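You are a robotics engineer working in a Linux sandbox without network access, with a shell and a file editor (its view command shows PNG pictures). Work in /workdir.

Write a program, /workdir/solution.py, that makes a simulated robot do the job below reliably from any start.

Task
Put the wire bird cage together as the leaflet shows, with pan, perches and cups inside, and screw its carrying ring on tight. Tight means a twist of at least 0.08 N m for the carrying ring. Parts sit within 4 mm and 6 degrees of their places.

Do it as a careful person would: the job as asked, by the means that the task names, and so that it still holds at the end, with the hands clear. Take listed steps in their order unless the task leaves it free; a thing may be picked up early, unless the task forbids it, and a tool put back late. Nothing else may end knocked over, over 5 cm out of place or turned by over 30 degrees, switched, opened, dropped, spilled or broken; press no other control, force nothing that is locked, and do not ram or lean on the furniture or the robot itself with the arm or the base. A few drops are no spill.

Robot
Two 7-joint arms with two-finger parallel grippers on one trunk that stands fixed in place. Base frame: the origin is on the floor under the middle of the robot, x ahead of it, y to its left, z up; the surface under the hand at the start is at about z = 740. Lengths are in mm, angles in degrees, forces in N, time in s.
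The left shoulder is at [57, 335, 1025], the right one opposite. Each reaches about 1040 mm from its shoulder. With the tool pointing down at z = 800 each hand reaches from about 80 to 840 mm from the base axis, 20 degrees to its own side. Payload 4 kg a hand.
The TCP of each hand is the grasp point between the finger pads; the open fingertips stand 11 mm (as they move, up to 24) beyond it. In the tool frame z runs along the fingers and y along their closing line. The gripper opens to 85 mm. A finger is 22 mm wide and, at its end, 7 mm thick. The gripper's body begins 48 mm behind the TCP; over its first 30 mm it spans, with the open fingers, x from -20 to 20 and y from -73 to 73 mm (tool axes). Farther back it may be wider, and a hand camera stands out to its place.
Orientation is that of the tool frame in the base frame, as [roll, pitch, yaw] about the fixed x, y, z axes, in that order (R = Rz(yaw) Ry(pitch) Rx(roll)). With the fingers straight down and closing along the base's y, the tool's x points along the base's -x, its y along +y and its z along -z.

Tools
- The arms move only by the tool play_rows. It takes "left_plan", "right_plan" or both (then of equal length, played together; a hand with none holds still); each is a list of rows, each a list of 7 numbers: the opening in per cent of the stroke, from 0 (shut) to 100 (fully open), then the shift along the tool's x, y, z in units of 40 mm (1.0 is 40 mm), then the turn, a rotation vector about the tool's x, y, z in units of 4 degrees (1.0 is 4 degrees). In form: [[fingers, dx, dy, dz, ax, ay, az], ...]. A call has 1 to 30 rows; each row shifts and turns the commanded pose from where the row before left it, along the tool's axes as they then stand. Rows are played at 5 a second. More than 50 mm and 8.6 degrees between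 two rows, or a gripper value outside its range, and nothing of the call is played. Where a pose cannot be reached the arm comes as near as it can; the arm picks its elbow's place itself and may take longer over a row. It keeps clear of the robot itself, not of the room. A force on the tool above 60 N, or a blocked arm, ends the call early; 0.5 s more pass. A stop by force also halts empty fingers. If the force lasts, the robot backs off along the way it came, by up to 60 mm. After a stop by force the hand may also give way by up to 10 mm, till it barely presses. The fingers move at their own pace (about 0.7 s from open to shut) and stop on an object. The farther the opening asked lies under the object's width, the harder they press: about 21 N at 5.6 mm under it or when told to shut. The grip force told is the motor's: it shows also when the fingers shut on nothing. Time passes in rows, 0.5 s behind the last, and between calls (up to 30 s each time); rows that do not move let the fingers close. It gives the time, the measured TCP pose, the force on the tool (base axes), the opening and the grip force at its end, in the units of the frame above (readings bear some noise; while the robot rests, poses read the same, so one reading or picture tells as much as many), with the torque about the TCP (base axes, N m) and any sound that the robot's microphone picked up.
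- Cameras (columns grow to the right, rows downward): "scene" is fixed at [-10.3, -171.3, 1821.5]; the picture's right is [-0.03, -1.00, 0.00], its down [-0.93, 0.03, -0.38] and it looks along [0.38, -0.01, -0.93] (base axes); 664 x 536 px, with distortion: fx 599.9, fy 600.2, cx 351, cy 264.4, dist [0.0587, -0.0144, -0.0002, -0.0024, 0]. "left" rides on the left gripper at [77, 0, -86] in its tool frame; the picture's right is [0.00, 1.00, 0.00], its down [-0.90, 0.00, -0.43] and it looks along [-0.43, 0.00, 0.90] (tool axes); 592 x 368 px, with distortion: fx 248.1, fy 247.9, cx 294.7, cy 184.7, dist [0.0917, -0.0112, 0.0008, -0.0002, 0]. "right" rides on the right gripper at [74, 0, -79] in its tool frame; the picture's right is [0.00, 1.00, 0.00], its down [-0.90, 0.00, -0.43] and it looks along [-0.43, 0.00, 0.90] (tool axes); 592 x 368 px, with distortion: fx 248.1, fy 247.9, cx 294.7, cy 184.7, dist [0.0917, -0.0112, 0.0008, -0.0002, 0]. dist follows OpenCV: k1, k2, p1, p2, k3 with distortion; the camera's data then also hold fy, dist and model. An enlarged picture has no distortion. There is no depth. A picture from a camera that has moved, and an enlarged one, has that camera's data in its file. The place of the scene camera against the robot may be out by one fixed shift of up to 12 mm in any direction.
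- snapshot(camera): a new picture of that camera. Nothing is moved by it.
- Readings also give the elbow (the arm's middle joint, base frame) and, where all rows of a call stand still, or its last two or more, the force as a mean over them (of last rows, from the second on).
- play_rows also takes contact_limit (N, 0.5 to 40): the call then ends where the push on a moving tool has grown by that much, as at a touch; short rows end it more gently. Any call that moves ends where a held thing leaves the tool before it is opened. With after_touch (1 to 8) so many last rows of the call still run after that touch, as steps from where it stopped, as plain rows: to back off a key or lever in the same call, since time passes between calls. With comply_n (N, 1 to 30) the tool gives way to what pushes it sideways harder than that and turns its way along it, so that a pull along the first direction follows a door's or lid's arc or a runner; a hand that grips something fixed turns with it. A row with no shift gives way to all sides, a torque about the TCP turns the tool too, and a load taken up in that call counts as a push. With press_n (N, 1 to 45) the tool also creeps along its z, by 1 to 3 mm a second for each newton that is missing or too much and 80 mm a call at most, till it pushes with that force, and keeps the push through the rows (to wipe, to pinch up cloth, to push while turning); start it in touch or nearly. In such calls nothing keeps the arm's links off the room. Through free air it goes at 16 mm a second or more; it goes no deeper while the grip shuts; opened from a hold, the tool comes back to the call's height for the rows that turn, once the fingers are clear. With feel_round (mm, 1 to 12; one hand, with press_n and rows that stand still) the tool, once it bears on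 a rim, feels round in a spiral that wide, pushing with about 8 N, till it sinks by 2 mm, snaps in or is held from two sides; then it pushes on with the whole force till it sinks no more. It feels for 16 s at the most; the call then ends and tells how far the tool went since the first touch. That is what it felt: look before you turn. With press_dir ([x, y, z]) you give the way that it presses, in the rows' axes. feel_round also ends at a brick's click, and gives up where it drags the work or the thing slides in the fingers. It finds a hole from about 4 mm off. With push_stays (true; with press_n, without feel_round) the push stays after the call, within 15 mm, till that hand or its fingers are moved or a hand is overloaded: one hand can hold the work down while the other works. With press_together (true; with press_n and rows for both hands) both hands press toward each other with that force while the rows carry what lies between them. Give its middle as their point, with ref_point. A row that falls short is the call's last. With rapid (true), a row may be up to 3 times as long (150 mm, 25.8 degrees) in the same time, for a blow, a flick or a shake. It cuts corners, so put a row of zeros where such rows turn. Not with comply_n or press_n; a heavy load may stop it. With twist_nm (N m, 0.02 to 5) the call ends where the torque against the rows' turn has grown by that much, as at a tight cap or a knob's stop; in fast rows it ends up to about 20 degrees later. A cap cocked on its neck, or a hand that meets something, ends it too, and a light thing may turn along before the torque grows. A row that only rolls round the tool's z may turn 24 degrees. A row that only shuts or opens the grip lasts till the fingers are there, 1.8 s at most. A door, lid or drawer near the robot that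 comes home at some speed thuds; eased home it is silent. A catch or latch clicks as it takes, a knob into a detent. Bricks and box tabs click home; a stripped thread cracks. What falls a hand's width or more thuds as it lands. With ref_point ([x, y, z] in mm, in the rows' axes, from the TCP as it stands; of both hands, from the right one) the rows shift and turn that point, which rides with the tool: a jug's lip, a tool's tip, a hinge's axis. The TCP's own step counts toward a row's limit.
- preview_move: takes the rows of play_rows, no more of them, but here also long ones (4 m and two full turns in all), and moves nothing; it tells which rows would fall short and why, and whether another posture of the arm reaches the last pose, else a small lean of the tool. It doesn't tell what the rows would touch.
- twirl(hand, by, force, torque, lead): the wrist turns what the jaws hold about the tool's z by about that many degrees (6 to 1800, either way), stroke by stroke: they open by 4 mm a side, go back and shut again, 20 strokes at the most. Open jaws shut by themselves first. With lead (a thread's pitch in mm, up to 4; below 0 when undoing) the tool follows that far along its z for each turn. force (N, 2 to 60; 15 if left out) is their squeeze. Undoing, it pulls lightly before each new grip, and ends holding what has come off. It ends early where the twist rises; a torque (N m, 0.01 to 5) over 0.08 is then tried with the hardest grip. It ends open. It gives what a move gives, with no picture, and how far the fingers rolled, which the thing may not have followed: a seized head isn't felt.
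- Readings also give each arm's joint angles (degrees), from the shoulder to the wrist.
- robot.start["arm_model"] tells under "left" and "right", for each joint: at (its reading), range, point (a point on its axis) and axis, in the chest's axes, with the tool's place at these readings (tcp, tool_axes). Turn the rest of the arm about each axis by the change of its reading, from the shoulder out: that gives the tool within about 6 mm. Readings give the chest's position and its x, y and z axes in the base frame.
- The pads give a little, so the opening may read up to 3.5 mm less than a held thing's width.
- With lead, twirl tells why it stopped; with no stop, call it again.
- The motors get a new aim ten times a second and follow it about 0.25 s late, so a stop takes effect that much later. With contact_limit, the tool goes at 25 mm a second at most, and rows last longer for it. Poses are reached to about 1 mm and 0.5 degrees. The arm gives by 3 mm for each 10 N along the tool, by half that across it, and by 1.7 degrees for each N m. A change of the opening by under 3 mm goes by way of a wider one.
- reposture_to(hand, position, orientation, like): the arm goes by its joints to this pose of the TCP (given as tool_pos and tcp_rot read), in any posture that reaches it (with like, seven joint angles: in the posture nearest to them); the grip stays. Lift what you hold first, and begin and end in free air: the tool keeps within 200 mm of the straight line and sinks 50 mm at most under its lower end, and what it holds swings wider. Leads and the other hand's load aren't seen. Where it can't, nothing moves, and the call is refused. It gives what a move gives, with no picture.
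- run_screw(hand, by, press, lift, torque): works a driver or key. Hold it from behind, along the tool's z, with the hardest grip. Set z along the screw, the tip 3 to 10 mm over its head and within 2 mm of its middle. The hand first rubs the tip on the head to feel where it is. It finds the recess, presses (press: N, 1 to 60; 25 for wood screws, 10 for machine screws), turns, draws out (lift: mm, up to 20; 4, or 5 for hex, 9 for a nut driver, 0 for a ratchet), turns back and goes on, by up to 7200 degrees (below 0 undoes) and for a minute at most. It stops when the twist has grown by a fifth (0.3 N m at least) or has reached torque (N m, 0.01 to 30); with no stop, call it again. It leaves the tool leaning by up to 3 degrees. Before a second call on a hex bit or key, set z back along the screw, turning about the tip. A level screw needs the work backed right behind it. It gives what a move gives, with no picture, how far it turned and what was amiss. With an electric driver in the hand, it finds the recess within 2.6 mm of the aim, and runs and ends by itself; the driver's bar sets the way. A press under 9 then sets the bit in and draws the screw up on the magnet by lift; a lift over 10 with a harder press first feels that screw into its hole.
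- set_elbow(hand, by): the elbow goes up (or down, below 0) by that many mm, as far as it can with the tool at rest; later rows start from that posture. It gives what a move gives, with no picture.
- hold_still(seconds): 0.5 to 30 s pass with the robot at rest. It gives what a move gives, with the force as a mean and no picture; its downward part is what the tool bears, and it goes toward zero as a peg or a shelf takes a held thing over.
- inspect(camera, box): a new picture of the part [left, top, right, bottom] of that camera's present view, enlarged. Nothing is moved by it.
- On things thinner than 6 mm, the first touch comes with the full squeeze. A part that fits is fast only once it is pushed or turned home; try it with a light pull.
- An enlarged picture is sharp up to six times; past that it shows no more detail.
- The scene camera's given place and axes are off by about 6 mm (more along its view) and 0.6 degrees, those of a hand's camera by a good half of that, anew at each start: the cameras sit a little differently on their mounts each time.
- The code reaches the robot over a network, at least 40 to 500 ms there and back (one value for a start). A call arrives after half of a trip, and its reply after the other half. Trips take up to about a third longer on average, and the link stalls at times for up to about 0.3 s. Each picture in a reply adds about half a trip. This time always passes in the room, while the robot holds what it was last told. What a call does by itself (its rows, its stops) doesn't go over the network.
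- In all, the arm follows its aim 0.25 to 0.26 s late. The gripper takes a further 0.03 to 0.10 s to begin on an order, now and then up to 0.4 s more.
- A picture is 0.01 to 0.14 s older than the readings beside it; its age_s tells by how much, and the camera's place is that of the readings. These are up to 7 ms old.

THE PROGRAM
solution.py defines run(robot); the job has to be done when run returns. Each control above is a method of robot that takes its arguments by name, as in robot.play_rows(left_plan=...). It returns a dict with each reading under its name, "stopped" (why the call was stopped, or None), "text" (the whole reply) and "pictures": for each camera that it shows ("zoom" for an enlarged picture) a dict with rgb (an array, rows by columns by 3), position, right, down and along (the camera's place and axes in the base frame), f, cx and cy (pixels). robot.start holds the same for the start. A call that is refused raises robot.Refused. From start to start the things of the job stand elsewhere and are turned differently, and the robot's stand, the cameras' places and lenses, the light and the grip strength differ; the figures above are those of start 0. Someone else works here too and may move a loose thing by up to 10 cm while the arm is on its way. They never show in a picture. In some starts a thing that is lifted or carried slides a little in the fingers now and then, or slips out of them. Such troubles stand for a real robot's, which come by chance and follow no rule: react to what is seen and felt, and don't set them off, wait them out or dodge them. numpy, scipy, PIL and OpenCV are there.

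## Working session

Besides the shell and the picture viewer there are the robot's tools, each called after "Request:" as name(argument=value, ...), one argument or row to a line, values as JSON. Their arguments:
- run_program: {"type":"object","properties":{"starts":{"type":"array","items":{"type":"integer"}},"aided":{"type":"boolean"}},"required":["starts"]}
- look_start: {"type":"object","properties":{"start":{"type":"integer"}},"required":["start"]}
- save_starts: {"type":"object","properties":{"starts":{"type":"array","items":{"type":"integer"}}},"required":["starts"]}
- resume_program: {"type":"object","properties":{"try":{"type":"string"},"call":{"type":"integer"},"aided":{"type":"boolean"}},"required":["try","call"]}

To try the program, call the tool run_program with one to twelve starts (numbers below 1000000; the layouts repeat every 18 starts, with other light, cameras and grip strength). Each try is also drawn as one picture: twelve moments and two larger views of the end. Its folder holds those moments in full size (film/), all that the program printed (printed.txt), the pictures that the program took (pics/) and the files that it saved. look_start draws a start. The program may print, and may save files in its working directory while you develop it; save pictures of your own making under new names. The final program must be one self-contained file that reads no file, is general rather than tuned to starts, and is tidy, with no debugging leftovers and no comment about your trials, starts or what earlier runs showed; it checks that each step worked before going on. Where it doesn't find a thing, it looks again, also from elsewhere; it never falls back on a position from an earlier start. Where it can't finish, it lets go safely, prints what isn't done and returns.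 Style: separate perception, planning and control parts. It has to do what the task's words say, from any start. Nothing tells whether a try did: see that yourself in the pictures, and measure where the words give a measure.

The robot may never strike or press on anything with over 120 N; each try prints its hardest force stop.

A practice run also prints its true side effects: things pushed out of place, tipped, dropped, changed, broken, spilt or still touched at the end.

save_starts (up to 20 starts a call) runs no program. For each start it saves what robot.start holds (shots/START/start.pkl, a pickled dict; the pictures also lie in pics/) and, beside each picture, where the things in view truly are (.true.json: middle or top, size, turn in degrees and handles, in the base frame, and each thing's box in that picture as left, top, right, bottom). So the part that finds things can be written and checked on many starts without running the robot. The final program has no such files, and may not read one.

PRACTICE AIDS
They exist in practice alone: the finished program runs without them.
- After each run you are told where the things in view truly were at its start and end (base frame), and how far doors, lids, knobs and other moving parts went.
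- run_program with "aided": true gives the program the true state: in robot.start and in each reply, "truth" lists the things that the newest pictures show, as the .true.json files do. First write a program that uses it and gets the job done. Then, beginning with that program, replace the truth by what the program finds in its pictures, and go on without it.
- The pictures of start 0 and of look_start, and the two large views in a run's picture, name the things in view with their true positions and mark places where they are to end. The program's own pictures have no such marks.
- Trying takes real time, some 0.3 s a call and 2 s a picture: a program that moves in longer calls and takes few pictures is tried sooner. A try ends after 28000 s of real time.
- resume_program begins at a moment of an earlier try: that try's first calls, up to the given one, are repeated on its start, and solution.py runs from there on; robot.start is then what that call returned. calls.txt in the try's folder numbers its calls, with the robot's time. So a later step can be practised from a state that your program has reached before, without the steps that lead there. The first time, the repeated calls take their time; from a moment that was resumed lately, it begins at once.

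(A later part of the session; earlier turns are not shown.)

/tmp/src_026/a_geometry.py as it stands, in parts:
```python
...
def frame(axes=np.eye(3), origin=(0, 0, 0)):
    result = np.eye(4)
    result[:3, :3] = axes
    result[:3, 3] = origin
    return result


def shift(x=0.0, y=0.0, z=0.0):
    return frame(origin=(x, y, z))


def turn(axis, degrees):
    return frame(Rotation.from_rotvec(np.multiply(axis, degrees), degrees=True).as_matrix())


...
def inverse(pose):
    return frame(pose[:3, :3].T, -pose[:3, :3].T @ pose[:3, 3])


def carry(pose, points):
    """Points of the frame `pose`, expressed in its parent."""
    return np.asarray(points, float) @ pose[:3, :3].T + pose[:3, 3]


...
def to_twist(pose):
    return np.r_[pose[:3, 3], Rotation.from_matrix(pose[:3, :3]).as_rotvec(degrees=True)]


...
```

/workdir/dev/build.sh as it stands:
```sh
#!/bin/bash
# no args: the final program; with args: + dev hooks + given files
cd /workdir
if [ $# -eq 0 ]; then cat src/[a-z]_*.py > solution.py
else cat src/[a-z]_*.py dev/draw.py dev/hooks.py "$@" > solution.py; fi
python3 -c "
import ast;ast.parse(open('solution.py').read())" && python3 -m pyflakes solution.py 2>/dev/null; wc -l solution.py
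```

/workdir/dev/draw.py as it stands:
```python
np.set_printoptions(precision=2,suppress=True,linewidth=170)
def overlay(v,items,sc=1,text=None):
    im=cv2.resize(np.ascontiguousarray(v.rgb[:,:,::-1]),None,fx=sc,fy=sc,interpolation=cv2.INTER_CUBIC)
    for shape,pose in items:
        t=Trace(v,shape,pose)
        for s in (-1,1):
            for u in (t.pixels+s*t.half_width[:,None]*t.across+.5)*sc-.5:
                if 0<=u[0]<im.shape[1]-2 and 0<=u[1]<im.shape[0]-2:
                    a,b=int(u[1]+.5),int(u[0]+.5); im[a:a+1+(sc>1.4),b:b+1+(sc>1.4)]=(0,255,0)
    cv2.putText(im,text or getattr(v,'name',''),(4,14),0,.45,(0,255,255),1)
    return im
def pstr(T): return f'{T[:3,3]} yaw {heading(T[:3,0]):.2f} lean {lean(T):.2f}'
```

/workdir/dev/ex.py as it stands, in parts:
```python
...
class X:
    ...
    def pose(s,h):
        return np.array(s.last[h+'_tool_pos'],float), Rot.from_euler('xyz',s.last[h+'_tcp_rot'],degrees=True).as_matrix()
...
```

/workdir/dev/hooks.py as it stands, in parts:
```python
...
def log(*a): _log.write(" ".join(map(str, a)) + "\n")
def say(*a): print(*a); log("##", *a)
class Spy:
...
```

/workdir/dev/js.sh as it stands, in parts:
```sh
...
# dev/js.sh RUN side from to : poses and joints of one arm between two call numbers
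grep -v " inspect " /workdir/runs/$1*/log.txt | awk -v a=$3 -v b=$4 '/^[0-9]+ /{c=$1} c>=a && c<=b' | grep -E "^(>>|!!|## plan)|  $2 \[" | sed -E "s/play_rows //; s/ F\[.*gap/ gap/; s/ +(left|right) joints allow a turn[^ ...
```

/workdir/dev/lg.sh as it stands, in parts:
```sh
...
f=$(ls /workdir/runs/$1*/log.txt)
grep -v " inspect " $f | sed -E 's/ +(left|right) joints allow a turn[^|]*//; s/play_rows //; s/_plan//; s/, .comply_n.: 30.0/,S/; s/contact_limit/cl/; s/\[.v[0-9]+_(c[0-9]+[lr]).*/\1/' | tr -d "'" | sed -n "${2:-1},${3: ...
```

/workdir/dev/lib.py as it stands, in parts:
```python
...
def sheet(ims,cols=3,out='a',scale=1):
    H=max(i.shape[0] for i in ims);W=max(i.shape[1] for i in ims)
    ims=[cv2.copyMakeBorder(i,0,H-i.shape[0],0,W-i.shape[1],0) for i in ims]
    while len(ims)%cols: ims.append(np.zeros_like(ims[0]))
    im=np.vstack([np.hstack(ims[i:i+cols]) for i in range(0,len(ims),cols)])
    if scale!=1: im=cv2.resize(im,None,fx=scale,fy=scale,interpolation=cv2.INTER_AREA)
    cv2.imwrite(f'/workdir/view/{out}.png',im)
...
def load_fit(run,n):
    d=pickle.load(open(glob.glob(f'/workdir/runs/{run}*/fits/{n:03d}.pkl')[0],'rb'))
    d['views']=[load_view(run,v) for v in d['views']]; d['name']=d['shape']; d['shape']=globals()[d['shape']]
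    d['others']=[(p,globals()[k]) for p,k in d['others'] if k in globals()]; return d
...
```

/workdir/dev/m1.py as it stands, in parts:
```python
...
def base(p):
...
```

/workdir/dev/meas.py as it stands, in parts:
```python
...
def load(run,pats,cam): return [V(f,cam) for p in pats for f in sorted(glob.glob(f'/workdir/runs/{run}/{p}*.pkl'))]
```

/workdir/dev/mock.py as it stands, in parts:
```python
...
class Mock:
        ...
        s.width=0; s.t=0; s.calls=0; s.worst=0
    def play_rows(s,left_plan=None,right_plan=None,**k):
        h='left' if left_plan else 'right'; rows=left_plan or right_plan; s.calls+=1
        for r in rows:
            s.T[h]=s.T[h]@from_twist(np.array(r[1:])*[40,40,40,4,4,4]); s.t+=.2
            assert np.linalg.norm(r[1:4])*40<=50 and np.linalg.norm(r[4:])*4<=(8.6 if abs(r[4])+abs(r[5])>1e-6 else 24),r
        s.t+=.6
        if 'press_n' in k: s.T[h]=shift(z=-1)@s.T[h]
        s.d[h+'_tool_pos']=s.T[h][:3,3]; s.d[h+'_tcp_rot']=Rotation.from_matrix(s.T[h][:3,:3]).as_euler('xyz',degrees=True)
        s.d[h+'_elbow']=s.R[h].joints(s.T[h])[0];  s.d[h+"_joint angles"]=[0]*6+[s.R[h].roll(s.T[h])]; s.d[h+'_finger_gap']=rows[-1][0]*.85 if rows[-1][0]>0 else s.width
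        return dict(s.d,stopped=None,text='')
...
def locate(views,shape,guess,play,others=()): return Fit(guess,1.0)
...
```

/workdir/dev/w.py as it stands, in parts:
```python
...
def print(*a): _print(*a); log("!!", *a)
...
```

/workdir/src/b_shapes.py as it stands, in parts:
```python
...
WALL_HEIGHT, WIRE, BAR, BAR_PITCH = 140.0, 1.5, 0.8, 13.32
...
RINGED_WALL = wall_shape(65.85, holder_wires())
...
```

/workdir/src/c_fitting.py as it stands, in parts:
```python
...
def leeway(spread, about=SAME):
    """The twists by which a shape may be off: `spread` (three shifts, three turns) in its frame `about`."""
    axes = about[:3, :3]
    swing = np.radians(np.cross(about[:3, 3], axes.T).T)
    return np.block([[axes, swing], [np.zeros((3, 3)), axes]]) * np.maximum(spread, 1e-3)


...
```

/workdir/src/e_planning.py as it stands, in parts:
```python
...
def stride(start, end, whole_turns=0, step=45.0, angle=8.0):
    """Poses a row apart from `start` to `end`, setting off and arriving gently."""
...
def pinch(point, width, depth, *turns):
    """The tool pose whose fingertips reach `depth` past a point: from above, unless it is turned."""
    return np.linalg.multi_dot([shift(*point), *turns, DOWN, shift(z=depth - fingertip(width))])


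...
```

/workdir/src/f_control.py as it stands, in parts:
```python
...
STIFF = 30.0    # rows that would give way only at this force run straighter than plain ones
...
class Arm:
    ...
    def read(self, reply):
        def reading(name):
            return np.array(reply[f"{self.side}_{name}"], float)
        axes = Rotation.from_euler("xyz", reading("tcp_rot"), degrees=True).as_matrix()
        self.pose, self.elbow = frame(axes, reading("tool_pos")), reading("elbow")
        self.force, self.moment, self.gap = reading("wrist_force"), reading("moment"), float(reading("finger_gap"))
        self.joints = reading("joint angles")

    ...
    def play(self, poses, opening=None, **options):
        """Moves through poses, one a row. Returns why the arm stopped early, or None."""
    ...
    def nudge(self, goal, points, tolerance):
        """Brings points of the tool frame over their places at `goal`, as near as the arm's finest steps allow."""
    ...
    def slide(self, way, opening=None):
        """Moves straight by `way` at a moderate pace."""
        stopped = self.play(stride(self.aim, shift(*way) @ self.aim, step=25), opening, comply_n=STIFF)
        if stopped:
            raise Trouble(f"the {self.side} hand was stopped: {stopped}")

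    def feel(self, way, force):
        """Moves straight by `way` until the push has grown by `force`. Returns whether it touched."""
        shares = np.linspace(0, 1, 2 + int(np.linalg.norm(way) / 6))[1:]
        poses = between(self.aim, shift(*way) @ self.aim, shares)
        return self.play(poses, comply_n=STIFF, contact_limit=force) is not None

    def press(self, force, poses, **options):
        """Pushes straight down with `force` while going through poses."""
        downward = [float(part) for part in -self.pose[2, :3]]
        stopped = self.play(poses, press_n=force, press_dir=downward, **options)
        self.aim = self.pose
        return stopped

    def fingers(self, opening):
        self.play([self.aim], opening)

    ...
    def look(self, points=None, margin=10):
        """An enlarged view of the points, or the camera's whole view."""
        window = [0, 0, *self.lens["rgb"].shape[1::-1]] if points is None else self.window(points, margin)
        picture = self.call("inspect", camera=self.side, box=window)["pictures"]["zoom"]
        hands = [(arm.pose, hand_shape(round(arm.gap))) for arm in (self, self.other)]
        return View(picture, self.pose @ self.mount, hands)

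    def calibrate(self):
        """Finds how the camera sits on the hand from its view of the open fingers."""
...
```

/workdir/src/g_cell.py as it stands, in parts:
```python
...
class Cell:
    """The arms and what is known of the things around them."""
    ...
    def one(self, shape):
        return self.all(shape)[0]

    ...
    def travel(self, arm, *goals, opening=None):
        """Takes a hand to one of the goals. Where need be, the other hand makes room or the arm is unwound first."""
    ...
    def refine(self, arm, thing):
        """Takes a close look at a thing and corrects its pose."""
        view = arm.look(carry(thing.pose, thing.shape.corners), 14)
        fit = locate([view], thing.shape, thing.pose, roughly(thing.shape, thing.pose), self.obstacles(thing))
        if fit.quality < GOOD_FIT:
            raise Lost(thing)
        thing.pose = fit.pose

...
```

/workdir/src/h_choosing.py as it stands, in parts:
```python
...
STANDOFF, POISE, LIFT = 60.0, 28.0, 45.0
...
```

```bash
cd /workdir; sed -n 550,790p runs/028_start78/log.txt | grep -v -E " inspect | preview_move" | sed -E 's/ +(left|right) joints allow a turn[^|]*//; s/play_rows //; s/_plan//; s/, .comply_n.: 30.0/,S/; s/contact_limit/cl/; s/\[.v[0-9]+_(c[0-9]+[lr]).*/\1/; s/ M\[[^]]*\]//; s/ J\[[^]]*\]//' | tr -d "'" | cut -c1-170
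```

```text
## DONE call 327 t 558.4 real 1170
>> choose  cpu 142
## plan carrying ring right grip 0 cost 0.26 from [ 373.98 -673.85  741.98] yaw -166.34 lean 0.20 to [  0.   0. 224.] yaw -165.00 lean 0.00
>> pick cpu 142
329 565.3 {right: 21}  r [374.7, -674.2, 838.6] [180.0, 0.1, 13.6] F[1.0, 0.3, -0.3] gap 35.6
  fit 106 RING q=0.91 n=252 [ 373.18 -673.7   740.44] yaw -165.93 lean 0.17 moved [ 0.73 -0.34 -1.54  0.03  0.29  0.41] c330r
331 567.1 {right: 4,S}  r [372.5, -672.4, 807.4] [-179.9, 0.2, 14.1] F[-0.6, -0.4, 0.4] gap 35.6
332 568.8 {right: 5,S, cl: 4}  r [373.4, -674.7, 780.5] [-180.0, 0.2, 14.1] F[-0.2, 0.0, 0.7] gap 35.6
333 570.0 {right: 1}  r [373.2, -674.9, 780.6] [180.0, -0.3, 14.1] F[0.3, -0.2, 0.5] gap 4.0
334 571.5 {right: 5,S}  r [372.9, -674.9, 825.3] [180.0, -0.3, 14.1] F[-0.7, 0.1, -0.7] gap 4.0
>> screw_on cpu 143
336 575.5 {right: 19}  r [353.7, -308.1, 996.7] [179.8, 0.2, 91.5] F[-1.0, 0.4, -0.1] gap 0.2 STOP stopped in row 13 (right hand): the held thing left the tool; the comma
!! Setback: the carrying ring has slipped out of the fingers.
>> recover cpu 144
337 576.7 {right: 1}  r [354.5, -310.3, 996.3] [179.8, 0.1, 91.3] F[0.3, 0.3, 0.4] gap 36.2
>> find carrying ring cpu 144
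339 579.3 {right: 8}  r [434.6, -216.6, 998.5] [179.9, 7.0, 47.9] F[-0.1, 0.7, 0.0] gap 85.3
342 582.9 {right: 12}  r [466.5, -361.6, 999.8] [-180.0, 6.7, -24.5] F[0.6, -0.3, -0.9] gap 85.3
  fit 107 RING q=0.00 n=0 [ 352.67 -308.2   956.54] yaw -88.53 lean 0.50 moved [ 0. -0.  0.  0.  0.  0.] c340r
>> search carrying ring    cpu 145
>> examine carrying ring  cpu 147
345 587.6 {right: 5}  r [465.4, -337.0, 897.7] [179.9, 6.7, -36.4] F[0.1, 0.9, 0.6] gap 85.3
348 591.4 {right: 12}  r [399.3, -359.9, 899.7] [179.8, 6.6, -108.5] F[0.0, -0.2, -0.1] gap 85.3
  fit 108 RING q=0.35 n=312 [ 392.24 -296.17  752.83] yaw 71.58 lean 108.44 moved [-5.56 -3.16 -0.09  2.62  8.92 -0.41] c346r
  fit 109 RING q=0.41 n=352 [ 399.69 -325.01  757.45] yaw 68.34 lean 78.64 moved [-4.16  2.04 -0.35  2.07 -0.33 -2.29] c346r
  fit 110 RING q=0.31 n=332 [ 392.21 -295.48  761.6 ] yaw 65.25 lean 106.12 moved [ 0.51 -0.53 -0.5   0.14  2.67 -0.14] c346r
  fit 111 RING q=0.36 n=367 [ 389.78 -310.9   741.91] yaw 158.43 lean 0.12 moved [-0.8  -2.82  2.48 -0.1  -0.07  6.32] c346r
  fit 112 RING q=0.28 n=386 [ 392.07 -337.56  764.43] yaw 68.25 lean 78.63 moved [-0.58 -0.18  0.16 -1.03 -0.38 -0.12] c346r
>> examine carrying ring  cpu 154
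351 600.3 {right: 9}  r [320.0, -367.7, 941.9] [-179.9, 14.7, -60.3] F[0.8, 0.7, 0.3] gap 85.3
354 604.0 {right: 11}  r [394.0, -267.3, 1024.9] [179.9, 6.7, -0.2] F[0.1, -0.1, 0.4] gap 85.3
  fit 113 RING q=0.44 n=188 [ 242.6  -255.55  746.54] yaw -28.86 lean 83.95 moved [5.53 0.1  1.99 0.69 4.95 0.21] c352r
  fit 114 RING q=0.36 n=188 [ 243.75 -291.01  767.28] yaw 179.90 lean 106.50 moved [-0.1  -1.08  1.59  0.5  -1.51  0.2 ] c352r
  fit 115 RING q=0.30 n=251 [ 260.64 -274.56  768.34] yaw -44.71 lean 105.36 moved [-1.17 -1.59 -0.2  -0.61  3.09  0.11] c352r
  fit 116 RING q=0.32 n=148 [ 239.95 -286.6   760.33] yaw -177.39 lean 106.25 moved [ 0.66  0.41  1.6   0.34 -3.99 -1.66] c352r
  fit 117 RING q=0.26 n=176 [ 260.41 -285.87  755.95] yaw -105.82 lean 110.02 moved [ 0.34 -1.75  2.21  4.05 -4.55  0.76] c352r
357 610.7 {left: 16}  l [421.1, 280.3, 1090.4] [-180.0, 0.1, -0.1] F[0.2, -0.4, -0.1] gap 85.1
360 613.1 {left: 7}  l [571.1, 238.2, 1091.1] [179.9, -32.8, -0.1] F[0.9, -0.1, -0.6] gap 85.1
363 615.1 {right: 6}  r [422.2, -139.9, 1090.7] [-180.0, 0.2, -0.6] F[-0.2, -0.6, 0.0] gap 85.3
366 617.4 {right: 7}  r [550.7, -142.0, 1090.0] [180.0, -32.8, -0.6] F[-0.1, 0.6, -0.2] gap 85.3
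369 620.8 {right: 12}  r [548.0, -563.2, 1092.1] [-179.9, -33.0, -0.6] F[-0.1, -0.4, -0.2] gap 85.3
372 623.0 {right: 7}  r [420.0, -562.4, 1088.4] [179.9, -0.2, 0.2] F[-1.0, -0.3, 0.1] gap 85.3
>> search carrying ring    cpu 159
>> examine carrying ring  cpu 163
375 630.3 {right: 7}  r [433.3, -505.4, 910.0] [179.9, 6.7, 12.3] F[0.3, -0.2, 0.4] gap 85.3
378 633.9 {right: 12}  r [405.8, -568.9, 909.7] [-180.0, 6.5, -60.0] F[-1.0, -0.8, 0.5] gap 85.3
  fit 118 RING q=0.92 n=399 [ 377.18 -495.27  765.67] yaw -1.49 lean 106.31 moved [ 1.06 -0.96  0.13  0.36 -1.98 -2.45] c376r
  fit 119 RING q=0.92 n=399 [ 377.18 -495.27  765.67] yaw -1.49 lean 106.31 moved [-0.25 -0.3   0.11  0.29  0.55 -3.19] c376r
  fit 120 RING q=0.93 n=399 [ 377.18 -495.26  765.65] yaw -1.54 lean 106.29 moved [ 1.65  7.01 -2.41  0.09  7.7  -5.17] c376r
  fit 121 RING q=0.64 n=387 [ 384.84 -496.37  765.37] yaw -16.65 lean 104.61 moved [-1.85 -0.09  0.08 -1.61  7.47 -5.39] c376r
  fit 122 RING q=0.50 n=370 [ 355.41 -504.51  765.99] yaw 43.34 lean 105.22 moved [ 0.02 -1.81 -0.98 -0.82 -0.9   5.36] c376r
>> choose  cpu 168
## plan carrying ring right grip H3 cost 2.42 from [ 377.18 -495.26  765.65] yaw -1.54 lean 106.29 to [480.   200.   980.65] yaw 120.00 lean 0.00
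>> pick cpu 170
381 644.9 {right: 22}  r [379.6, -518.5, 839.3] [-177.3, -16.1, 87.8] F[-0.1, 0.8, -1.2] gap 44.2
  fit 123 RING q=0.99 n=249 [ 376.84 -496.22  765.23] yaw -1.41 lean 106.29 moved [-0.29 -0.15  1.05 -0.    0.07 -0.21] c382r
383 646.6 {right: 4,S}  r [379.5, -509.8, 811.0] [-176.6, -16.4, 87.5] F[0.4, 0.3, 0.7] gap 44.2
384 648.4 {right: 5,S, cl: 4}  r [376.9, -502.0, 783.6] [-176.6, -16.4, 87.5] F[-0.1, -0.2, 0.5] gap 44.2
385 649.6 {right: 1}  r [377.2, -502.3, 783.2] [-176.6, -16.3, 87.5] F[0.0, 0.9, 0.7] gap 23.9
386 651.2 {right: 5,S}  r [377.9, -502.3, 828.3] [-176.6, -16.3, 87.4] F[-0.9, 0.1, 0.0] gap 23.9
>> hand_over cpu 171
  fit 124 RING q=0.99 n=155 [ 376.95 -496.72  809.72] yaw -1.57 lean 106.28 moved [-0.56 -0.47  0.67  0.01 -0.21 -0.52] c387r
389 663.2 {right: 30}  r [457.1, 140.9, 990.4] [120.5, 75.9, 151.9] F[-0.7, 0.4, -0.5] gap 23.2
390 664.6 {right: 3}  r [465.1, 190.3, 981.0] [85.3, 89.7, 115.4] F[-0.4, -0.3, -0.9] gap 23.2
391 666.6 set_elbow {hand: right, by: 44.80710866647587}  r [465.0, 190.4, 981.5] [95.4, 89.7, 125.5] F[-0.5, -1.5, -0.5] gap 23.2  
>> pick cpu 173
393 669.8 {left: 12}  l [483.6, 199.7, 1080.2] [180.0, 0.4, -60.4] F[-0.2, 0.8, 1.0] gap 36.3
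  fit 125 RING q=0.40 n=235 [478.94 197.25 983.55] yaw 121.71 lean 0.36 moved [-1.03  3.93  2.15  0.18 -0.    1.92] c394l
!! Setback: the carrying ring is not where it was.
>> recover cpu 174
>> hand_over cpu 174
  fit 126 RING q=0.59 n=110 [479.28 198.67 978.38] yaw 119.88 lean 1.12 moved [-0.07  2.97 -2.92  0.73  1.18  0.08] c395r
  fit 127 RING q=0.57 n=115 [479.29 198.8  978.41] yaw 121.02 lean 2.03 moved [ 0.03  2.9  -2.9   0.74  2.21  1.21] c395r
397 671.4 {right: 1}  r [465.1, 190.4, 981.4] [86.9, 89.7, 117.0] F[0.3, 0.1, -0.1] gap 23.2
398 673.2 set_elbow {hand: right, by: 42.268188702208136}  r [465.0, 190.4, 981.3] [100.3, 89.7, 130.4] F[-0.3, 0.2, -1.2] gap 23.2  
>> pick cpu 174
400 674.2 {left: 1}  l [483.5, 199.5, 1080.4] [179.9, 0.4, -60.4] F[-0.1, -0.5, 0.2] gap 36.3
  fit 128 RING q=0.41 n=236 [477.85 199.83 981.2 ] yaw 116.50 lean 0.38 moved [ 1.75  3.59  0.    0.06 -0.06 -3.29] c401l
!! Setback: the carrying ring is not where it was.
>> recover cpu 174
>> hand_over cpu 174
  fit 129 RING q=0.59 n=117 [479.93 199.25 978.99] yaw 120.01 lean 1.35 moved [ 0.19  2.07 -2.3   1.05  1.11  0.21] c402r
  fit 130 RING q=0.62 n=117 [479.01 198.5  978.12] yaw 120.13 lean 2.35 moved [-0.    3.24 -3.17  0.7   2.54  0.32] c402r
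404 676.3 {right: 2}  r [468.7, 190.7, 983.9] [81.2, 87.4, 111.3] F[-0.4, -0.2, -0.5] gap 23.2
405 677.7 set_elbow {hand: right, by: 37.34099442658248}  r [468.1, 191.6, 984.0] [81.1, 87.5, 111.2] F[0.5, 0.2, -0.1] gap 23.2  
>> pick cpu 175
407 678.6 {left: 1}  l [483.3, 199.6, 1080.5] [179.8, 0.0, -60.0] F[0.2, -0.1, 0.0] gap 36.3
  fit 131 RING q=0.37 n=226 [480.39 202.34 983.38] yaw 116.29 lean 0.42 moved [ 3.02  0.2   2.54  0.11  0.04 -3.83] c408l
!! Setback: the carrying ring is not where it was.
>> recover cpu 175
>> put_down  cpu 175
411 690.5 {right: 30}  r [374.9, -496.2, 859.7] [-176.1, -15.3, 85.0] F[0.4, 0.4, -0.7] gap 23.2
412 691.5 {right: 2}  r [378.3, -503.9, 825.9] [-176.1, -15.4, 85.0] F[0.1, 0.0, -0.4] gap 23.2
413 692.4 set_elbow {hand: right, by: 166.25624185099082}  r [378.2, -503.8, 825.6] [-176.1, -15.3, 85.0] F[0.8, -0.6, -1.9] gap 23.2  right hand out of reach, approached
  fit 132 RING q=0.65 n=109 [ 376.93 -497.21  807.2 ] yaw -1.70 lean 108.19 moved [-0.57 -3.32  1.91  2.07 -0.34 -0.55] c414r
415 693.7 {right: 2,S}  r [378.2, -501.3, 811.3] [-176.9, -13.6, 85.2] F[-0.1, -0.9, 0.1] gap 23.2
416 695.2 {right: 7,S, cl: 2.5}  r [377.9, -500.8, 796.2] [-176.9, -13.6, 85.2] F[-0.1, -0.4, -0.5] gap 23.2 STOP stopped in row 4 (right hand): the force on the tool cha
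417 696.6 {right: 4, press_n: 2.5, press_dir: [-0.23514211310259003, 0.052562497178782155, 0.970538701204635]}  r [378.1, -500.6, 793.0] [-176.8, -13.6, 85.2] F[-0.5, 0.0
418 697.5 {right: 1}  r [378.0, -500.6, 793.0] [-176.8, -13.6, 85.2] F[0.0, 0.2, 0.2] gap 44.2
419 699.1 {right: 5,S}  r [379.7, -514.9, 850.5] [-176.8, -13.6, 85.2] F[0.3, -0.5, 0.4] gap 43.7
>> choose  cpu 179
## plan carrying ring right grip H2 cost 2.60 from [ 377.   -494.57  774.4 ] yaw -1.77 lean 106.47 to [380.   200.   980.65] yaw -150.00 lean 0.00
>> pick cpu 182
424 705.3 {right: 8}  r [379.4, -515.2, 1090.3] [-176.9, -13.6, 85.2] F[-0.2, 0.5, 1.1] gap 43.7
425 706.5 set_elbow {hand: right, by: 59.31573860784306}  r [379.6, -515.5, 1090.0] [-176.8, -13.7, 85.2] F[-0.8, 0.4, -0.6] gap 44.4  right hand out of reach, approached
426 718.3 reposture_to {hand: right, position: [480.0, -500.0, 1140.6546957795786], orientation: [180.0, 0.0, -1.2722218725854067e-14], like: [-20, 20, 0, 75, 0, 85, 0]} 
428 722.0 {right: 15}  r [380.2, -518.3, 849.3] [176.7, 16.2, -92.6] F[0.4, 0.4, -0.7] gap 44.4
  fit 133 RING q=0.90 n=243 [ 376.42 -485.84  769.01] yaw -5.13 lean 106.68 moved [-0.55 -7.68 -6.81  0.23 -1.75  5.9 ] c429r
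430 724.0 {right: 5,S}  r [373.1, -500.0, 814.4] [-178.1, 16.8, -94.6] F[0.2, 0.3, -0.7] gap 44.0
431 725.7 {right: 5,S, cl: 4}  r [375.7, -491.5, 786.8] [-178.1, 16.8, -94.6] F[0.7, 0.2, 0.6] gap 44.0
432 726.9 {right: 1}  r [375.9, -491.3, 787.2] [-178.0, 16.8, -94.5] F[0.7, 1.2, 1.5] gap 22.3
433 728.5 {right: 5,S}  r [375.8, -491.3, 824.8] [-177.9, 16.7, -94.6] F[0.4, -0.6, 0.2] gap 0.2 STOP stopped in row 5 (right hand): the held thing left the tool; the com
!! Setback: the carrying ring has slipped out of the fingers.
>> recover cpu 183
434 729.6 {right: 1}  r [375.8, -491.5, 824.8] [-177.9, 16.7, -94.6] F[0.3, 0.2, -0.1] gap 44.3
435 731.2 {right: 5,S}  r [375.5, -491.6, 874.9] [-177.9, 16.7, -94.6] F[0.7, 0.2, -0.4] gap 44.3
>> find carrying ring cpu 183
437 733.7 {right: 7}  r [388.5, -635.3, 997.4] [179.8, 6.6, -84.0] F[-0.2, 0.4, 0.2] gap 85.0
440 737.4 {right: 12}  r [496.4, -534.3, 998.2] [179.9, 6.7, -11.6] F[-0.5, 0.8, 0.1] gap 85.0
  fit 134 RING q=0.09 n=140 [ 375.16 -483.55  807.53] yaw -6.22 lean 105.78 moved [-1.37  0.31 -2.39 -0.83 -0.76  0.83] c438r
>> search carrying ring    cpu 184
>> examine carrying ring  cpu 186
443 742.4 {right: 5}  r [447.0, -519.6, 910.4] [179.9, 6.7, -11.8] F[0.5, -0.5, -0.2] gap 85.0
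446 746.1 {right: 12}  r [397.6, -563.1, 909.7] [-179.9, 6.5, -83.8] F[-0.3, 0.3, 0.2] gap 85.0
  fit 135 RING q=0.90 n=384 [ 392.67 -482.62  765.4 ] yaw -5.10 lean 106.35 moved [-0.43 -0.54  0.24  0.33  0.6  -3.65] c444r
  fit 136 RING q=0.90 n=383 [ 392.67 -482.63  765.43] yaw -5.06 lean 106.33 moved [ 0.35  0.65  0.23  0.33 -0.01 -3.48] c444r
  fit 137 RING q=0.82 n=392 [ 392.35 -483.17  765.02] yaw -4.09 lean 102.57 moved [ 4.74  7.72 -0.85 -3.26 -6.82 -1.07] c444r
  fit 138 RING q=0.56 n=360 [ 383.47 -485.54  768.08] yaw 12.70 lean 107.14 moved [ 0.03 -2.27 -1.65  1.3  -4.81 -2.19] c444r
  fit 139 RING q=0.41 n=369 [ 364.23 -498.3   767.34] yaw 58.21 lean 106.54 moved [-2.99  2.45 -2.61  0.64  4.95  0.89] c444r
>> choose  cpu 190
## plan carrying ring right grip H2 cost 2.83 from [ 392.67 -482.63  765.43] yaw -5.06 lean 106.33 to [480.     0.   980.65] yaw 60.00 lean 0.00
>> pick cpu 193
449 753.6 {right: 5}  r [396.1, -505.8, 839.9] [176.3, 16.4, -96.0] F[-0.1, -0.5, 1.0] gap 44.6
  fit 140 RING q=0.94 n=257 [ 393.09 -483.7   766.91] yaw -3.86 lean 106.82 moved [ 0.43  1.73  0.57  0.45  0.44 -2.69] c450r
451 755.3 {right: 4,S}  r [396.6, -498.9, 811.8] [174.1, 16.5, -95.8] F[0.0, -0.5, -0.6] gap 44.6
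452 757.1 {right: 5,S, cl: 4}  r [395.1, -490.3, 784.6] [174.1, 16.5, -95.8] F[0.3, 0.0, 0.4] gap 44.6
453 758.2 {right: 1}  r [395.1, -490.1, 784.6] [174.2, 16.5, -95.8] F[-0.4, 0.0, 0.4] gap 23.6
454 759.8 {right: 5,S}  r [395.1, -490.8, 830.2] [174.2, 16.5, -95.8] F[-0.5, 0.9, -0.2] gap 23.6
>> hand_over cpu 193
  fit 141 RING q=0.93 n=254 [ 393.57 -483.83  811.35] yaw -4.21 lean 105.03 moved [ 0.55 -1.24 -0.26 -1.81  0.19  1.93] c455r
457 769.0 {right: 25}  r [462.5, 8.2, 983.2] [-167.4, -88.9, -44.2] F[-0.4, 0.1, -0.9] gap 23.6
>> pick cpu 195
459 771.8 {left: 10}  l [479.9, -0.0, 1079.4] [-179.8, 0.2, -120.1] F[-0.4, 0.5, 0.3] gap 36.3
  fit 142 RING q=0.91 n=244 [481.59  -3.17 983.53] yaw 61.83 lean 0.20 moved [ 0.45 -2.15  1.84  0.37  0.03  1.81] c460l
461 773.5 {left: 4,S}  l [481.8, -3.2, 1051.4] [-179.8, -0.3, -118.4] F[0.1, 0.0, 0.1] gap 36.3
462 775.3 {left: 5,S, cl: 4}  l [481.7, -3.0, 1022.0] [-179.8, -0.3, -118.5] F[0.5, 0.3, 0.1] gap 36.3
463 776.5 {left: 1}  l [481.6, -2.9, 1023.0] [180.0, -0.3, -118.3] F[0.5, -1.1, 0.5] gap 4.1
464 777.6 {right: 1}  r [462.2, 8.2, 983.9] [-155.6, -88.5, -56.2] F[0.3, 0.3, -0.6] gap 44.6
465 779.2 {right: 5,S}  r [411.8, 39.5, 984.7] [-155.9, -88.5, -56.0] F[-1.0, -0.2, 0.6] gap 44.6
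>> screw_on cpu 196
467 785.7 {left: 25}  l [348.0, -172.4, 1036.3] [179.8, -0.1, 29.9] F[-0.4, -0.4, -0.1] gap 4.1
  fit 143 RING q=0.81 n=157 [ 348.44 -172.05  997.69] yaw -149.82 lean 1.24 moved [-0.45 -0.1   0.87 -1.35 -0.21  0.15] c468l
  fit 144 ROOF q=0.84 n=1167 [ 349.36 -172.66  890.17] yaw 75.24 lean 0.19 moved [-0.59 -0.74  0.84  0.13 -0.03 -0.01] c469l
470 787.5 {left: 2,S}  l [348.9, -172.9, 1019.5] [178.8, -0.3, 29.9] F[0.4, -0.4, -1.3] gap 4.1
471 788.6 {left: 3,S, cl: 3}  l [348.5, -172.3, 1012.2] [179.1, -0.3, 29.9] F[-0.8, 0.5, -2.5] gap 4.1 STOP stopped in row 3 (left hand): the force on the tool changed by
472 790.0 {left: 4, press_n: 5, press_dir: [-0.0052359638314195805, -0.01570710199980141, 0.9998629264201787]}  l [348.8, -173.4, 1010.6] [179.3, -0.4, 29.8] F[-0.5, -0.9
473 795.3 {left: 18, press_n: 5, press_dir: [-0.0069812602979615525, -0.01221670311555443, 0.9999010021845356], twist_nm: 0.15}  l [350.8, -174.3, 1010.0] [179.3, -0.3, -
## stroke 5.23 [-1.5  1.   5.8] [-0.39 -0.16 -0.02] 4.1
474 797.3 {left: 1}  l [351.1, -174.4, 1010.1] [179.4, -0.3, -150.2] F[-0.4, 0.0, -0.4] gap 50.3
475 800.9 {left: 9}  l [348.3, -172.2, 1006.8] [178.9, -0.1, 30.1] F[-0.4, -0.5, -0.4] gap 50.3
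476 802.3 {left: 1}  l [348.2, -173.1, 1010.1] [179.3, -0.1, 29.9] F[0.4, -0.9, 3.8] gap 4.0
477 807.6 {left: 18, press_n: 5, press_dir: [-0.0017453283658983086, -0.012216982227695341, 0.9999238466874083], twist_nm: 0.15}  l [350.3, -173.5, 1009.3] [-179.4, -0.3,
## stroke 4.39 [0.2 2.1 3.1] [0.26 0.29 0.02] 4.0
478 808.8 {left: 1}  l [351.1, -174.3, 1006.8] [-178.9, 0.3, -150.1] F[0.2, -0.6, 0.4] gap 50.2
479 812.4 {left: 9}  l [348.0, -172.4, 1007.4] [179.0, -0.6, 30.0] F[0.9, 0.9, -0.2] gap 50.2
480 813.8 {left: 1}  l [348.2, -172.7, 1009.6] [179.4, -0.2, 29.9] F[0.2, -1.0, 2.8] gap 4.0
481 819.1 {left: 18, press_n: 5, press_dir: [-0.0034906514152237317, -0.010471720318553326, 0.9999390773573494], twist_nm: 0.15}  l [349.9, -171.8, 1009.3] [-179.4, -1.0,
## stroke 4.1 [ 0.6 -0.1  4.8] [0.16 0.36 0.02] 4.0
482 820.7 {left: 1}  l [349.8, -171.5, 1009.1] [-179.3, -1.2, -150.0] F[-0.6, -0.1, -0.2] gap 49.6
483 824.3 {left: 9}  l [347.8, -172.2, 1006.4] [178.9, -0.4, 30.0] F[-0.4, 0.7, 0.2] gap 49.6
```

```bash
cd /workdir; python3 - <<'PYEOF'
import pickle,cv2,glob,numpy as np
exec(open('/workdir/dev/lib.py').read())
ims=[]
for n in (5,92,93,98):
    d=load_fit('028_start74',n)
    for v in d['views'][:2]: ims.append(v.rgb[:,:,::-1].copy())
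sheet(ims[:6],2,'a',1.3)
PYEOF
```

```text
(no output)
```

View /workdir/view/a.png

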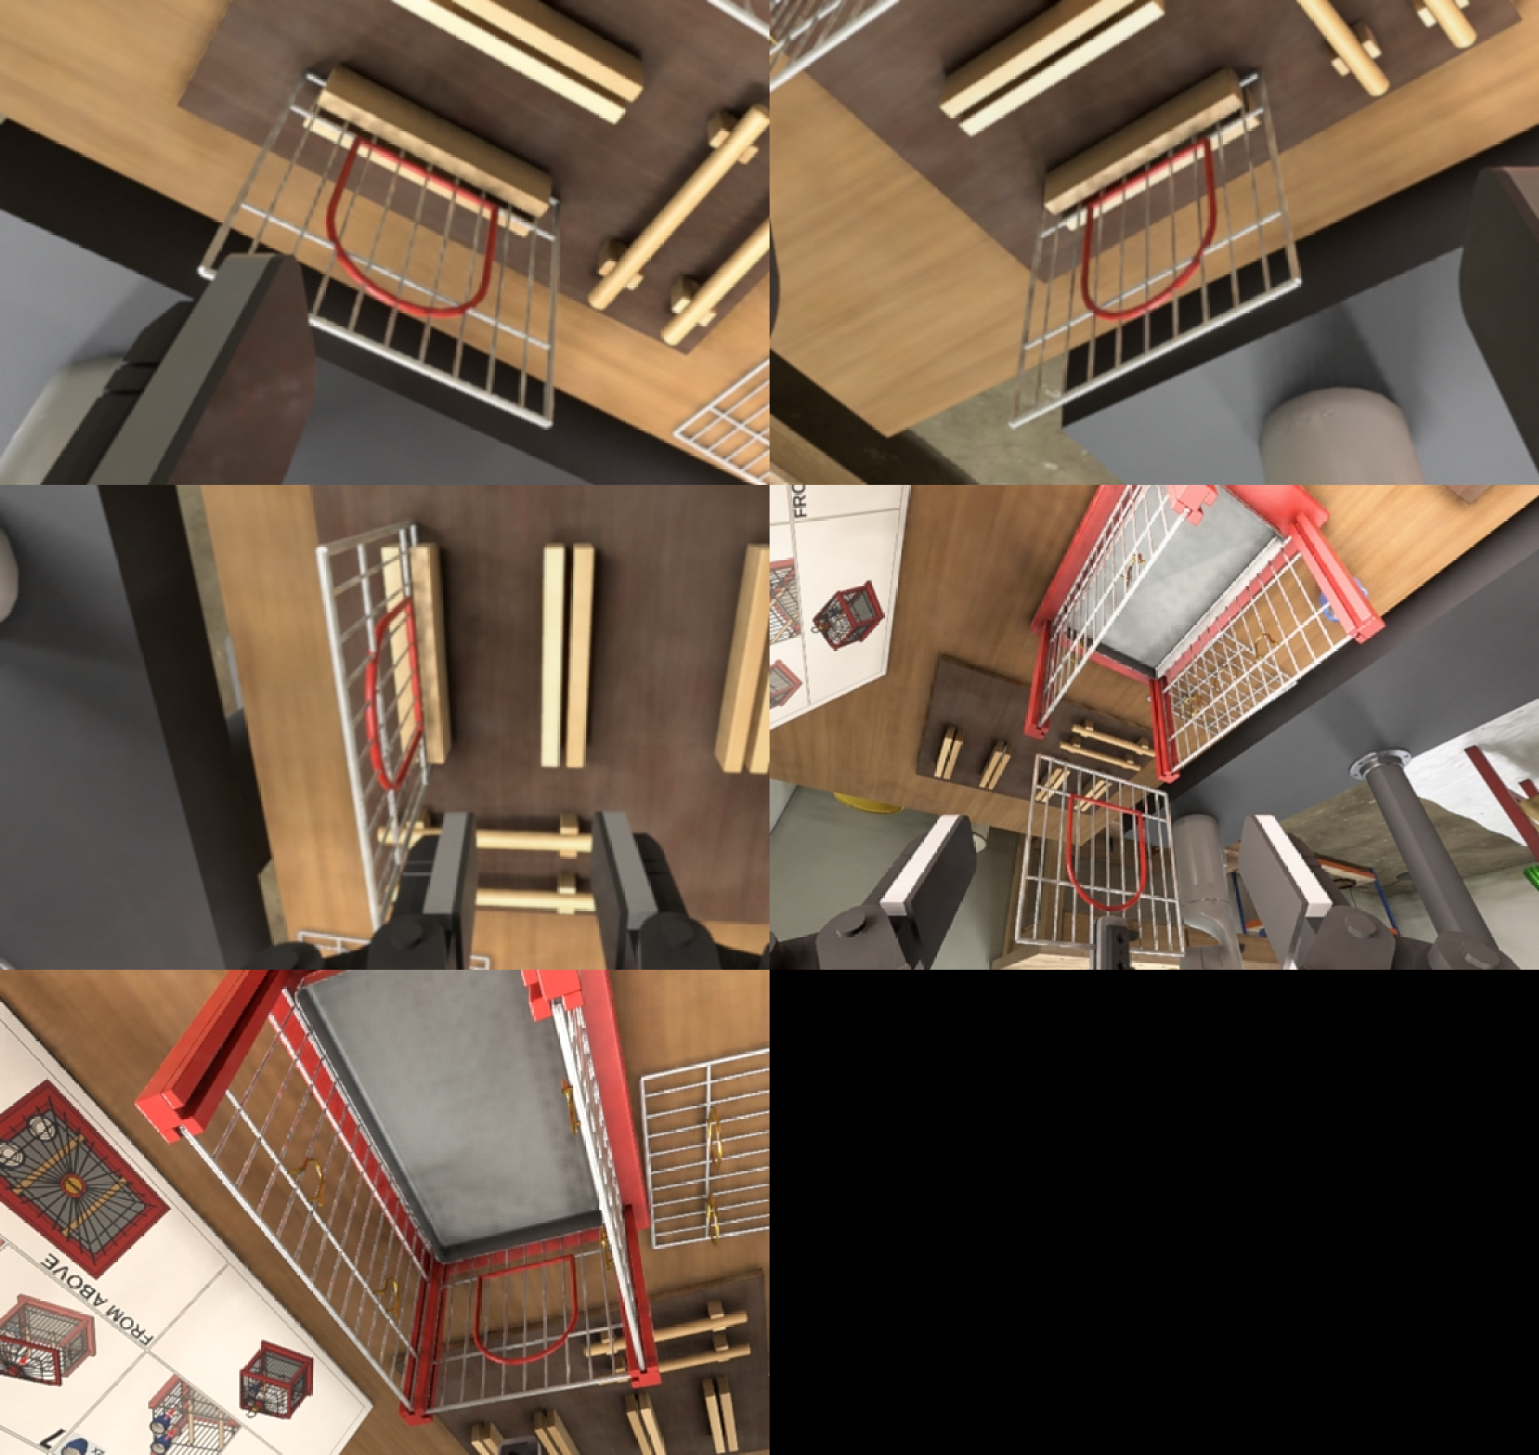

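```bash
cd /workdir; python3 - <<'PYEOF'
import json,glob
seen=set()
for f in sorted(glob.glob('shots/*/**/*scene*.true.json',recursive=True))[:18]:
    d=json.load(open(f))
    items=d if isinstance(d,list) else d.get('things',d)
    for t in items:
        if 'wall' in t['name'] and (t['name'],str(t.get('size'))) not in seen:
            seen.add((t['name'],str(t.get('size')))); print(f.split('/')[1],t)
PYEOF
```

```text
0 {'name': 'long cage wall', 'centre': [568.0, 143.0, 819.0], 'size': [192.0, 11.0, 140.0], 'yaw': -98.0, 'tilt': 4, 'foot_top_z': [748.0, 889.0], 'box': [112, 165, 233, 217]}
0 {'name': 'ringed cage wall', 'centre': [422.0, 163.0, 817.0], 'size': [132.0, 42.0, 140.0], 'yaw': -98.0, 'tilt': 6, 'foot_top_z': [745.0, 888.0], 'box': [106, 243, 201, 293]}
0 {'name': 'cage door wall', 'centre': [327.0, 176.0, 819.0], 'size': [132.0, 4.0, 140.0], 'yaw': -98.0, 'tilt': 4, 'foot_top_z': [749.0, 889.0], 'box': [94, 293, 194, 332]}
```

```bash
cd /workdir; cat > dev/x_wall.py <<'PYEOF'
def run(robot):
    robot = Spy(robot)
    cell = Cell(robot); arm = cell.arms[0]
    arm.calibrate()
    def ortho(m):
        m = np.array(m); return frame(Rotation.from_matrix(m[:3,:3]).as_matrix(), m[:3,3])
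    wall = cell.one(RINGED_WALL)
    wall.pose = ortho([[0.08, 0.0007, 0.9968, 220.6544], [0.9968, 0.0036, -0.08, 10.4793], [-0.0037, 1.0, -0.0004, 744.3084], [0.0, 0.0, 0.0, 1.0]])
    cell.base.pose = ortho([[0.0093, -1.0, 0.0011, 448.7647], [1.0, 0.0093, -0.0021, -82.6146], [0.0021, 0.0012, 1.0, 741.3568], [0.0, 0.0, 0.0, 1.0]])
    span = 2 * (BAR_PITCH + BAR)
    def flat(x, z, width, depth, *more): return pinch((x, 0, z), width, depth, turn(X, -90), turn(Z, -90), *more)
    def trial(name, pose, width, opening, push, shut, lift=25):
        log("## trial", name)
        try:
            cell.travel(arm, wall.pose @ pose @ shift(z=-STANDOFF), opening=opening)
            cell.refine(arm, wall)
            goal = wall.pose @ pose
            arm.aim = arm.pose
            arm.play(stride(arm.pose, goal @ shift(z=-POISE), step=25), opening, comply_n=STIFF)
            arm.nudge(goal @ shift(z=-POISE), [(0, 0, 15)], 0.7)
            arm.feel(goal[:3, 3] - arm.pose[:3, 3], 4)
            arm.press(push, [arm.aim] * 8)
            z0, f0 = arm.pose[2, 3], arm.force[2]
            out = []
            def note(): out.append(f"gap {arm.gap} g {robot.last['left_grasp_force']} z {arm.pose[2,3]:.1f} F {arm.force[2]}")
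            arm.fingers(shut); note()
            grip = inverse(arm.pose) @ wall.pose
            for k in range(5):
                stopped = arm.play([shift(z=2) @ arm.aim]); note()
                if stopped: out.append("STOP"); break
            say(name, f"z {z0:.1f} Fz {f0} |", " | ".join(out))
            if not stopped and arm.gap > max(shut + 1, width / 2):
                stopped = arm.play(stride(arm.aim, shift(z=lift) @ arm.aim, step=10))
                view = arm.look(carry(arm.pose @ grip, RINGED_WALL.corners), 14)
                fit = locate([view], RINGED_WALL, arm.pose @ grip, leeway((3, 3, 3, 4, 4, 4), inverse(grip)))
                say("   lifted: gap", arm.gap, stopped, "q", round(fit.quality, 2), to_twist(inverse(arm.pose @ grip) @ fit.pose))
                arm.feel(-Z * (lift + 12), 2)
            arm.fingers(opening)
            arm.slide(Z * 50)
        except Trouble as t:
            say(name, "trouble", t); wall.pose = wall.last if wall.pose is None else wall.pose
            arm.fingers(opening); arm.slide(Z * 50)
    cell.travel(arm, wall.pose @ flat(0, 62, span, .5) @ shift(z=-200), opening=33)
    trial("3 bars push 2", flat(0, 72, span, .5), span, span + 5, 2, span - 3)
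    trial("3 bars push 15", flat(0, 72, span, .5), span, span + 5, 15, span - 4)
    trial("3 bars tilt 20", flat(0, 66, span, -2, turn(Y, 20)), span, span + 5, 3, span - 3)
    trial("3 bars tilt -45", flat(0, 66, span, -4, turn(Y, -40)), span, span + 5, 3, span - 3)
    trial("1 bar", flat(0, 72, 1.6, .5), 1.6, 7, 3, 0)
    trial("frame wire", flat(64.35, 66, 3, .5), 3, 5, 3, 0)
    trial("5 bars", flat(0, 72, span + 26.64, .5), span + 26.64, span + 31.64, 3, span + 23.6)
PYEOF
dev/build.sh dev/x_wall.py
```

```text
2189 solution.py
```

Request:
run_program(
  starts=[74],
)

```text
start 74: the program ran to its end; ended at 113 s after 83 calls; force stops 0; side effects: none; picture: runs/030_start74/film.png
truly, at the start (base frame, mm): cage base middle [449.0, -84.0, 818.0], turned -91.0 degrees; tin pan middle [342.0, -364.0, 758.0], turned -85.0 degrees; cage roof middle [575.0, -454.0, 789.0], turned 76.0 degrees; long cage wall middle [577.0, 297.0, 819.0], turned -88.0 degrees; long cage wall middle [507.0, 294.0, 819.0], turned -88.0 degrees; ringed cage wall middle [290.0, 5.0, 761.0], turned 85.0 degrees; cage door wall middle [334.0, 288.0, 819.0], turned -88.0 degrees; wooden perch middle [368.0, 182.0, 764.0], turned -88.0 degrees; blue feed cup middle [292.0, -159.0, 756.0], turned 20.0 degrees; wooden perch middle [369.0, 139.0, 764.0], turned -88.0 degrees; blue feed cup middle [391.0, -616.0, 756.0], turned 124.0 degrees; carrying ring middle [306.0, -546.0, 774.0], turned 23.0 degrees; parts board middle [445.0, 257.0, 755.0], turned -88.0 degrees
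truly, at the end (base frame, mm): cage base middle [464.0, -86.0, 818.0], turned -95.0 degrees; tin pan middle [342.0, -364.0, 758.0], turned -85.0 degrees; cage roof middle [575.0, -454.0, 789.0], turned 76.0 degrees; long cage wall middle [577.0, 297.0, 819.0], turned -88.0 degrees; long cage wall middle [507.0, 294.0, 819.0], turned -88.0 degrees; ringed cage wall middle [290.0, 2.0, 761.0], turned 85.0 degrees; cage door wall middle [334.0, 288.0, 819.0], turned -88.0 degrees; wooden perch middle [368.0, 182.0, 764.0], turned -88.0 degrees; blue feed cup middle [292.0, -159.0, 756.0], turned 20.0 degrees; wooden perch middle [369.0, 139.0, 764.0], turned -88.0 degrees; blue feed cup middle [391.0, -616.0, 756.0], turned 124.0 degrees; carrying ring middle [306.0, -546.0, 774.0], turned 23.0 degrees; parts board middle [445.0, 257.0, 755.0], turned -88.0 degrees; parts board middle [443.0, -390.0, 744.0], turned -85.0 degrees
3 bars push 2 z 763.1 Fz 4.7 | gap 28.5 g 10.0 z 764.0 F 4.8 | gap 26.1 g 2.8 z 765.4 F 5.4 | gap 24.8 g 0.6 z 766.1 F 0.7 | STOP
3 bars push 15 z 763.2 Fz 19.3 | gap 28.2 g 13.5 z 763.7 F 20.5 | gap 27.4 g 9.3 z 764.3 F 17.2 | gap 27.4 g 9.4 z 764.3 F 14.4 | gap 27.4 g 10.5 z 764.3 F 9.7 | gap 26.6 g 6.1 z 765.2 F 6.6 | gap 24.4 g 0.8 z 765.9 F 4.1
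3 bars tilt 20 z 765.5 Fz 1.9 | gap 23.7 g 2.7 z 768.1 F 8.6 | gap 23.2 g 0.0 z 768.4 F 4.2 | gap 23.2 g 0.0 z 768.5 F 1.0 | gap 28.1 g 0.2 z 771.0 F -0.8 | STOP
3 bars tilt -45 trouble there is no free way for the left hand
1 bar z 764.2 Fz 2.6 | gap 0.0 g 29.4 z 765.7 F 7.0 | gap 0.0 g 30.0 z 765.8 F 2.7 | gap 0.0 g 29.1 z 766.7 F -0.2 | gap 0.0 g 29.6 z 768.2 F 0.0 | gap 0.0 g 29.4 z 771.0 F 0.0 | gap 0.0 g 30.0 z 773.1 F -0.2
frame wire z 764.3 Fz 3.6 | gap 0.2 g 26.8 z 766.2 F 9.1 | gap 0.2 g 27.4 z 766.4 F 3.7 | gap 0.2 g 29.7 z 767.1 F 0.0 | STOP
5 bars z 758.7 Fz 3.7 | gap 54.9 g 6.9 z 760.4 F 6.4 | gap 54.9 g 6.1 z 760.8 F 3.4 | gap 51.6 g 0.1 z 763.0 F 0.0 | STOP
```

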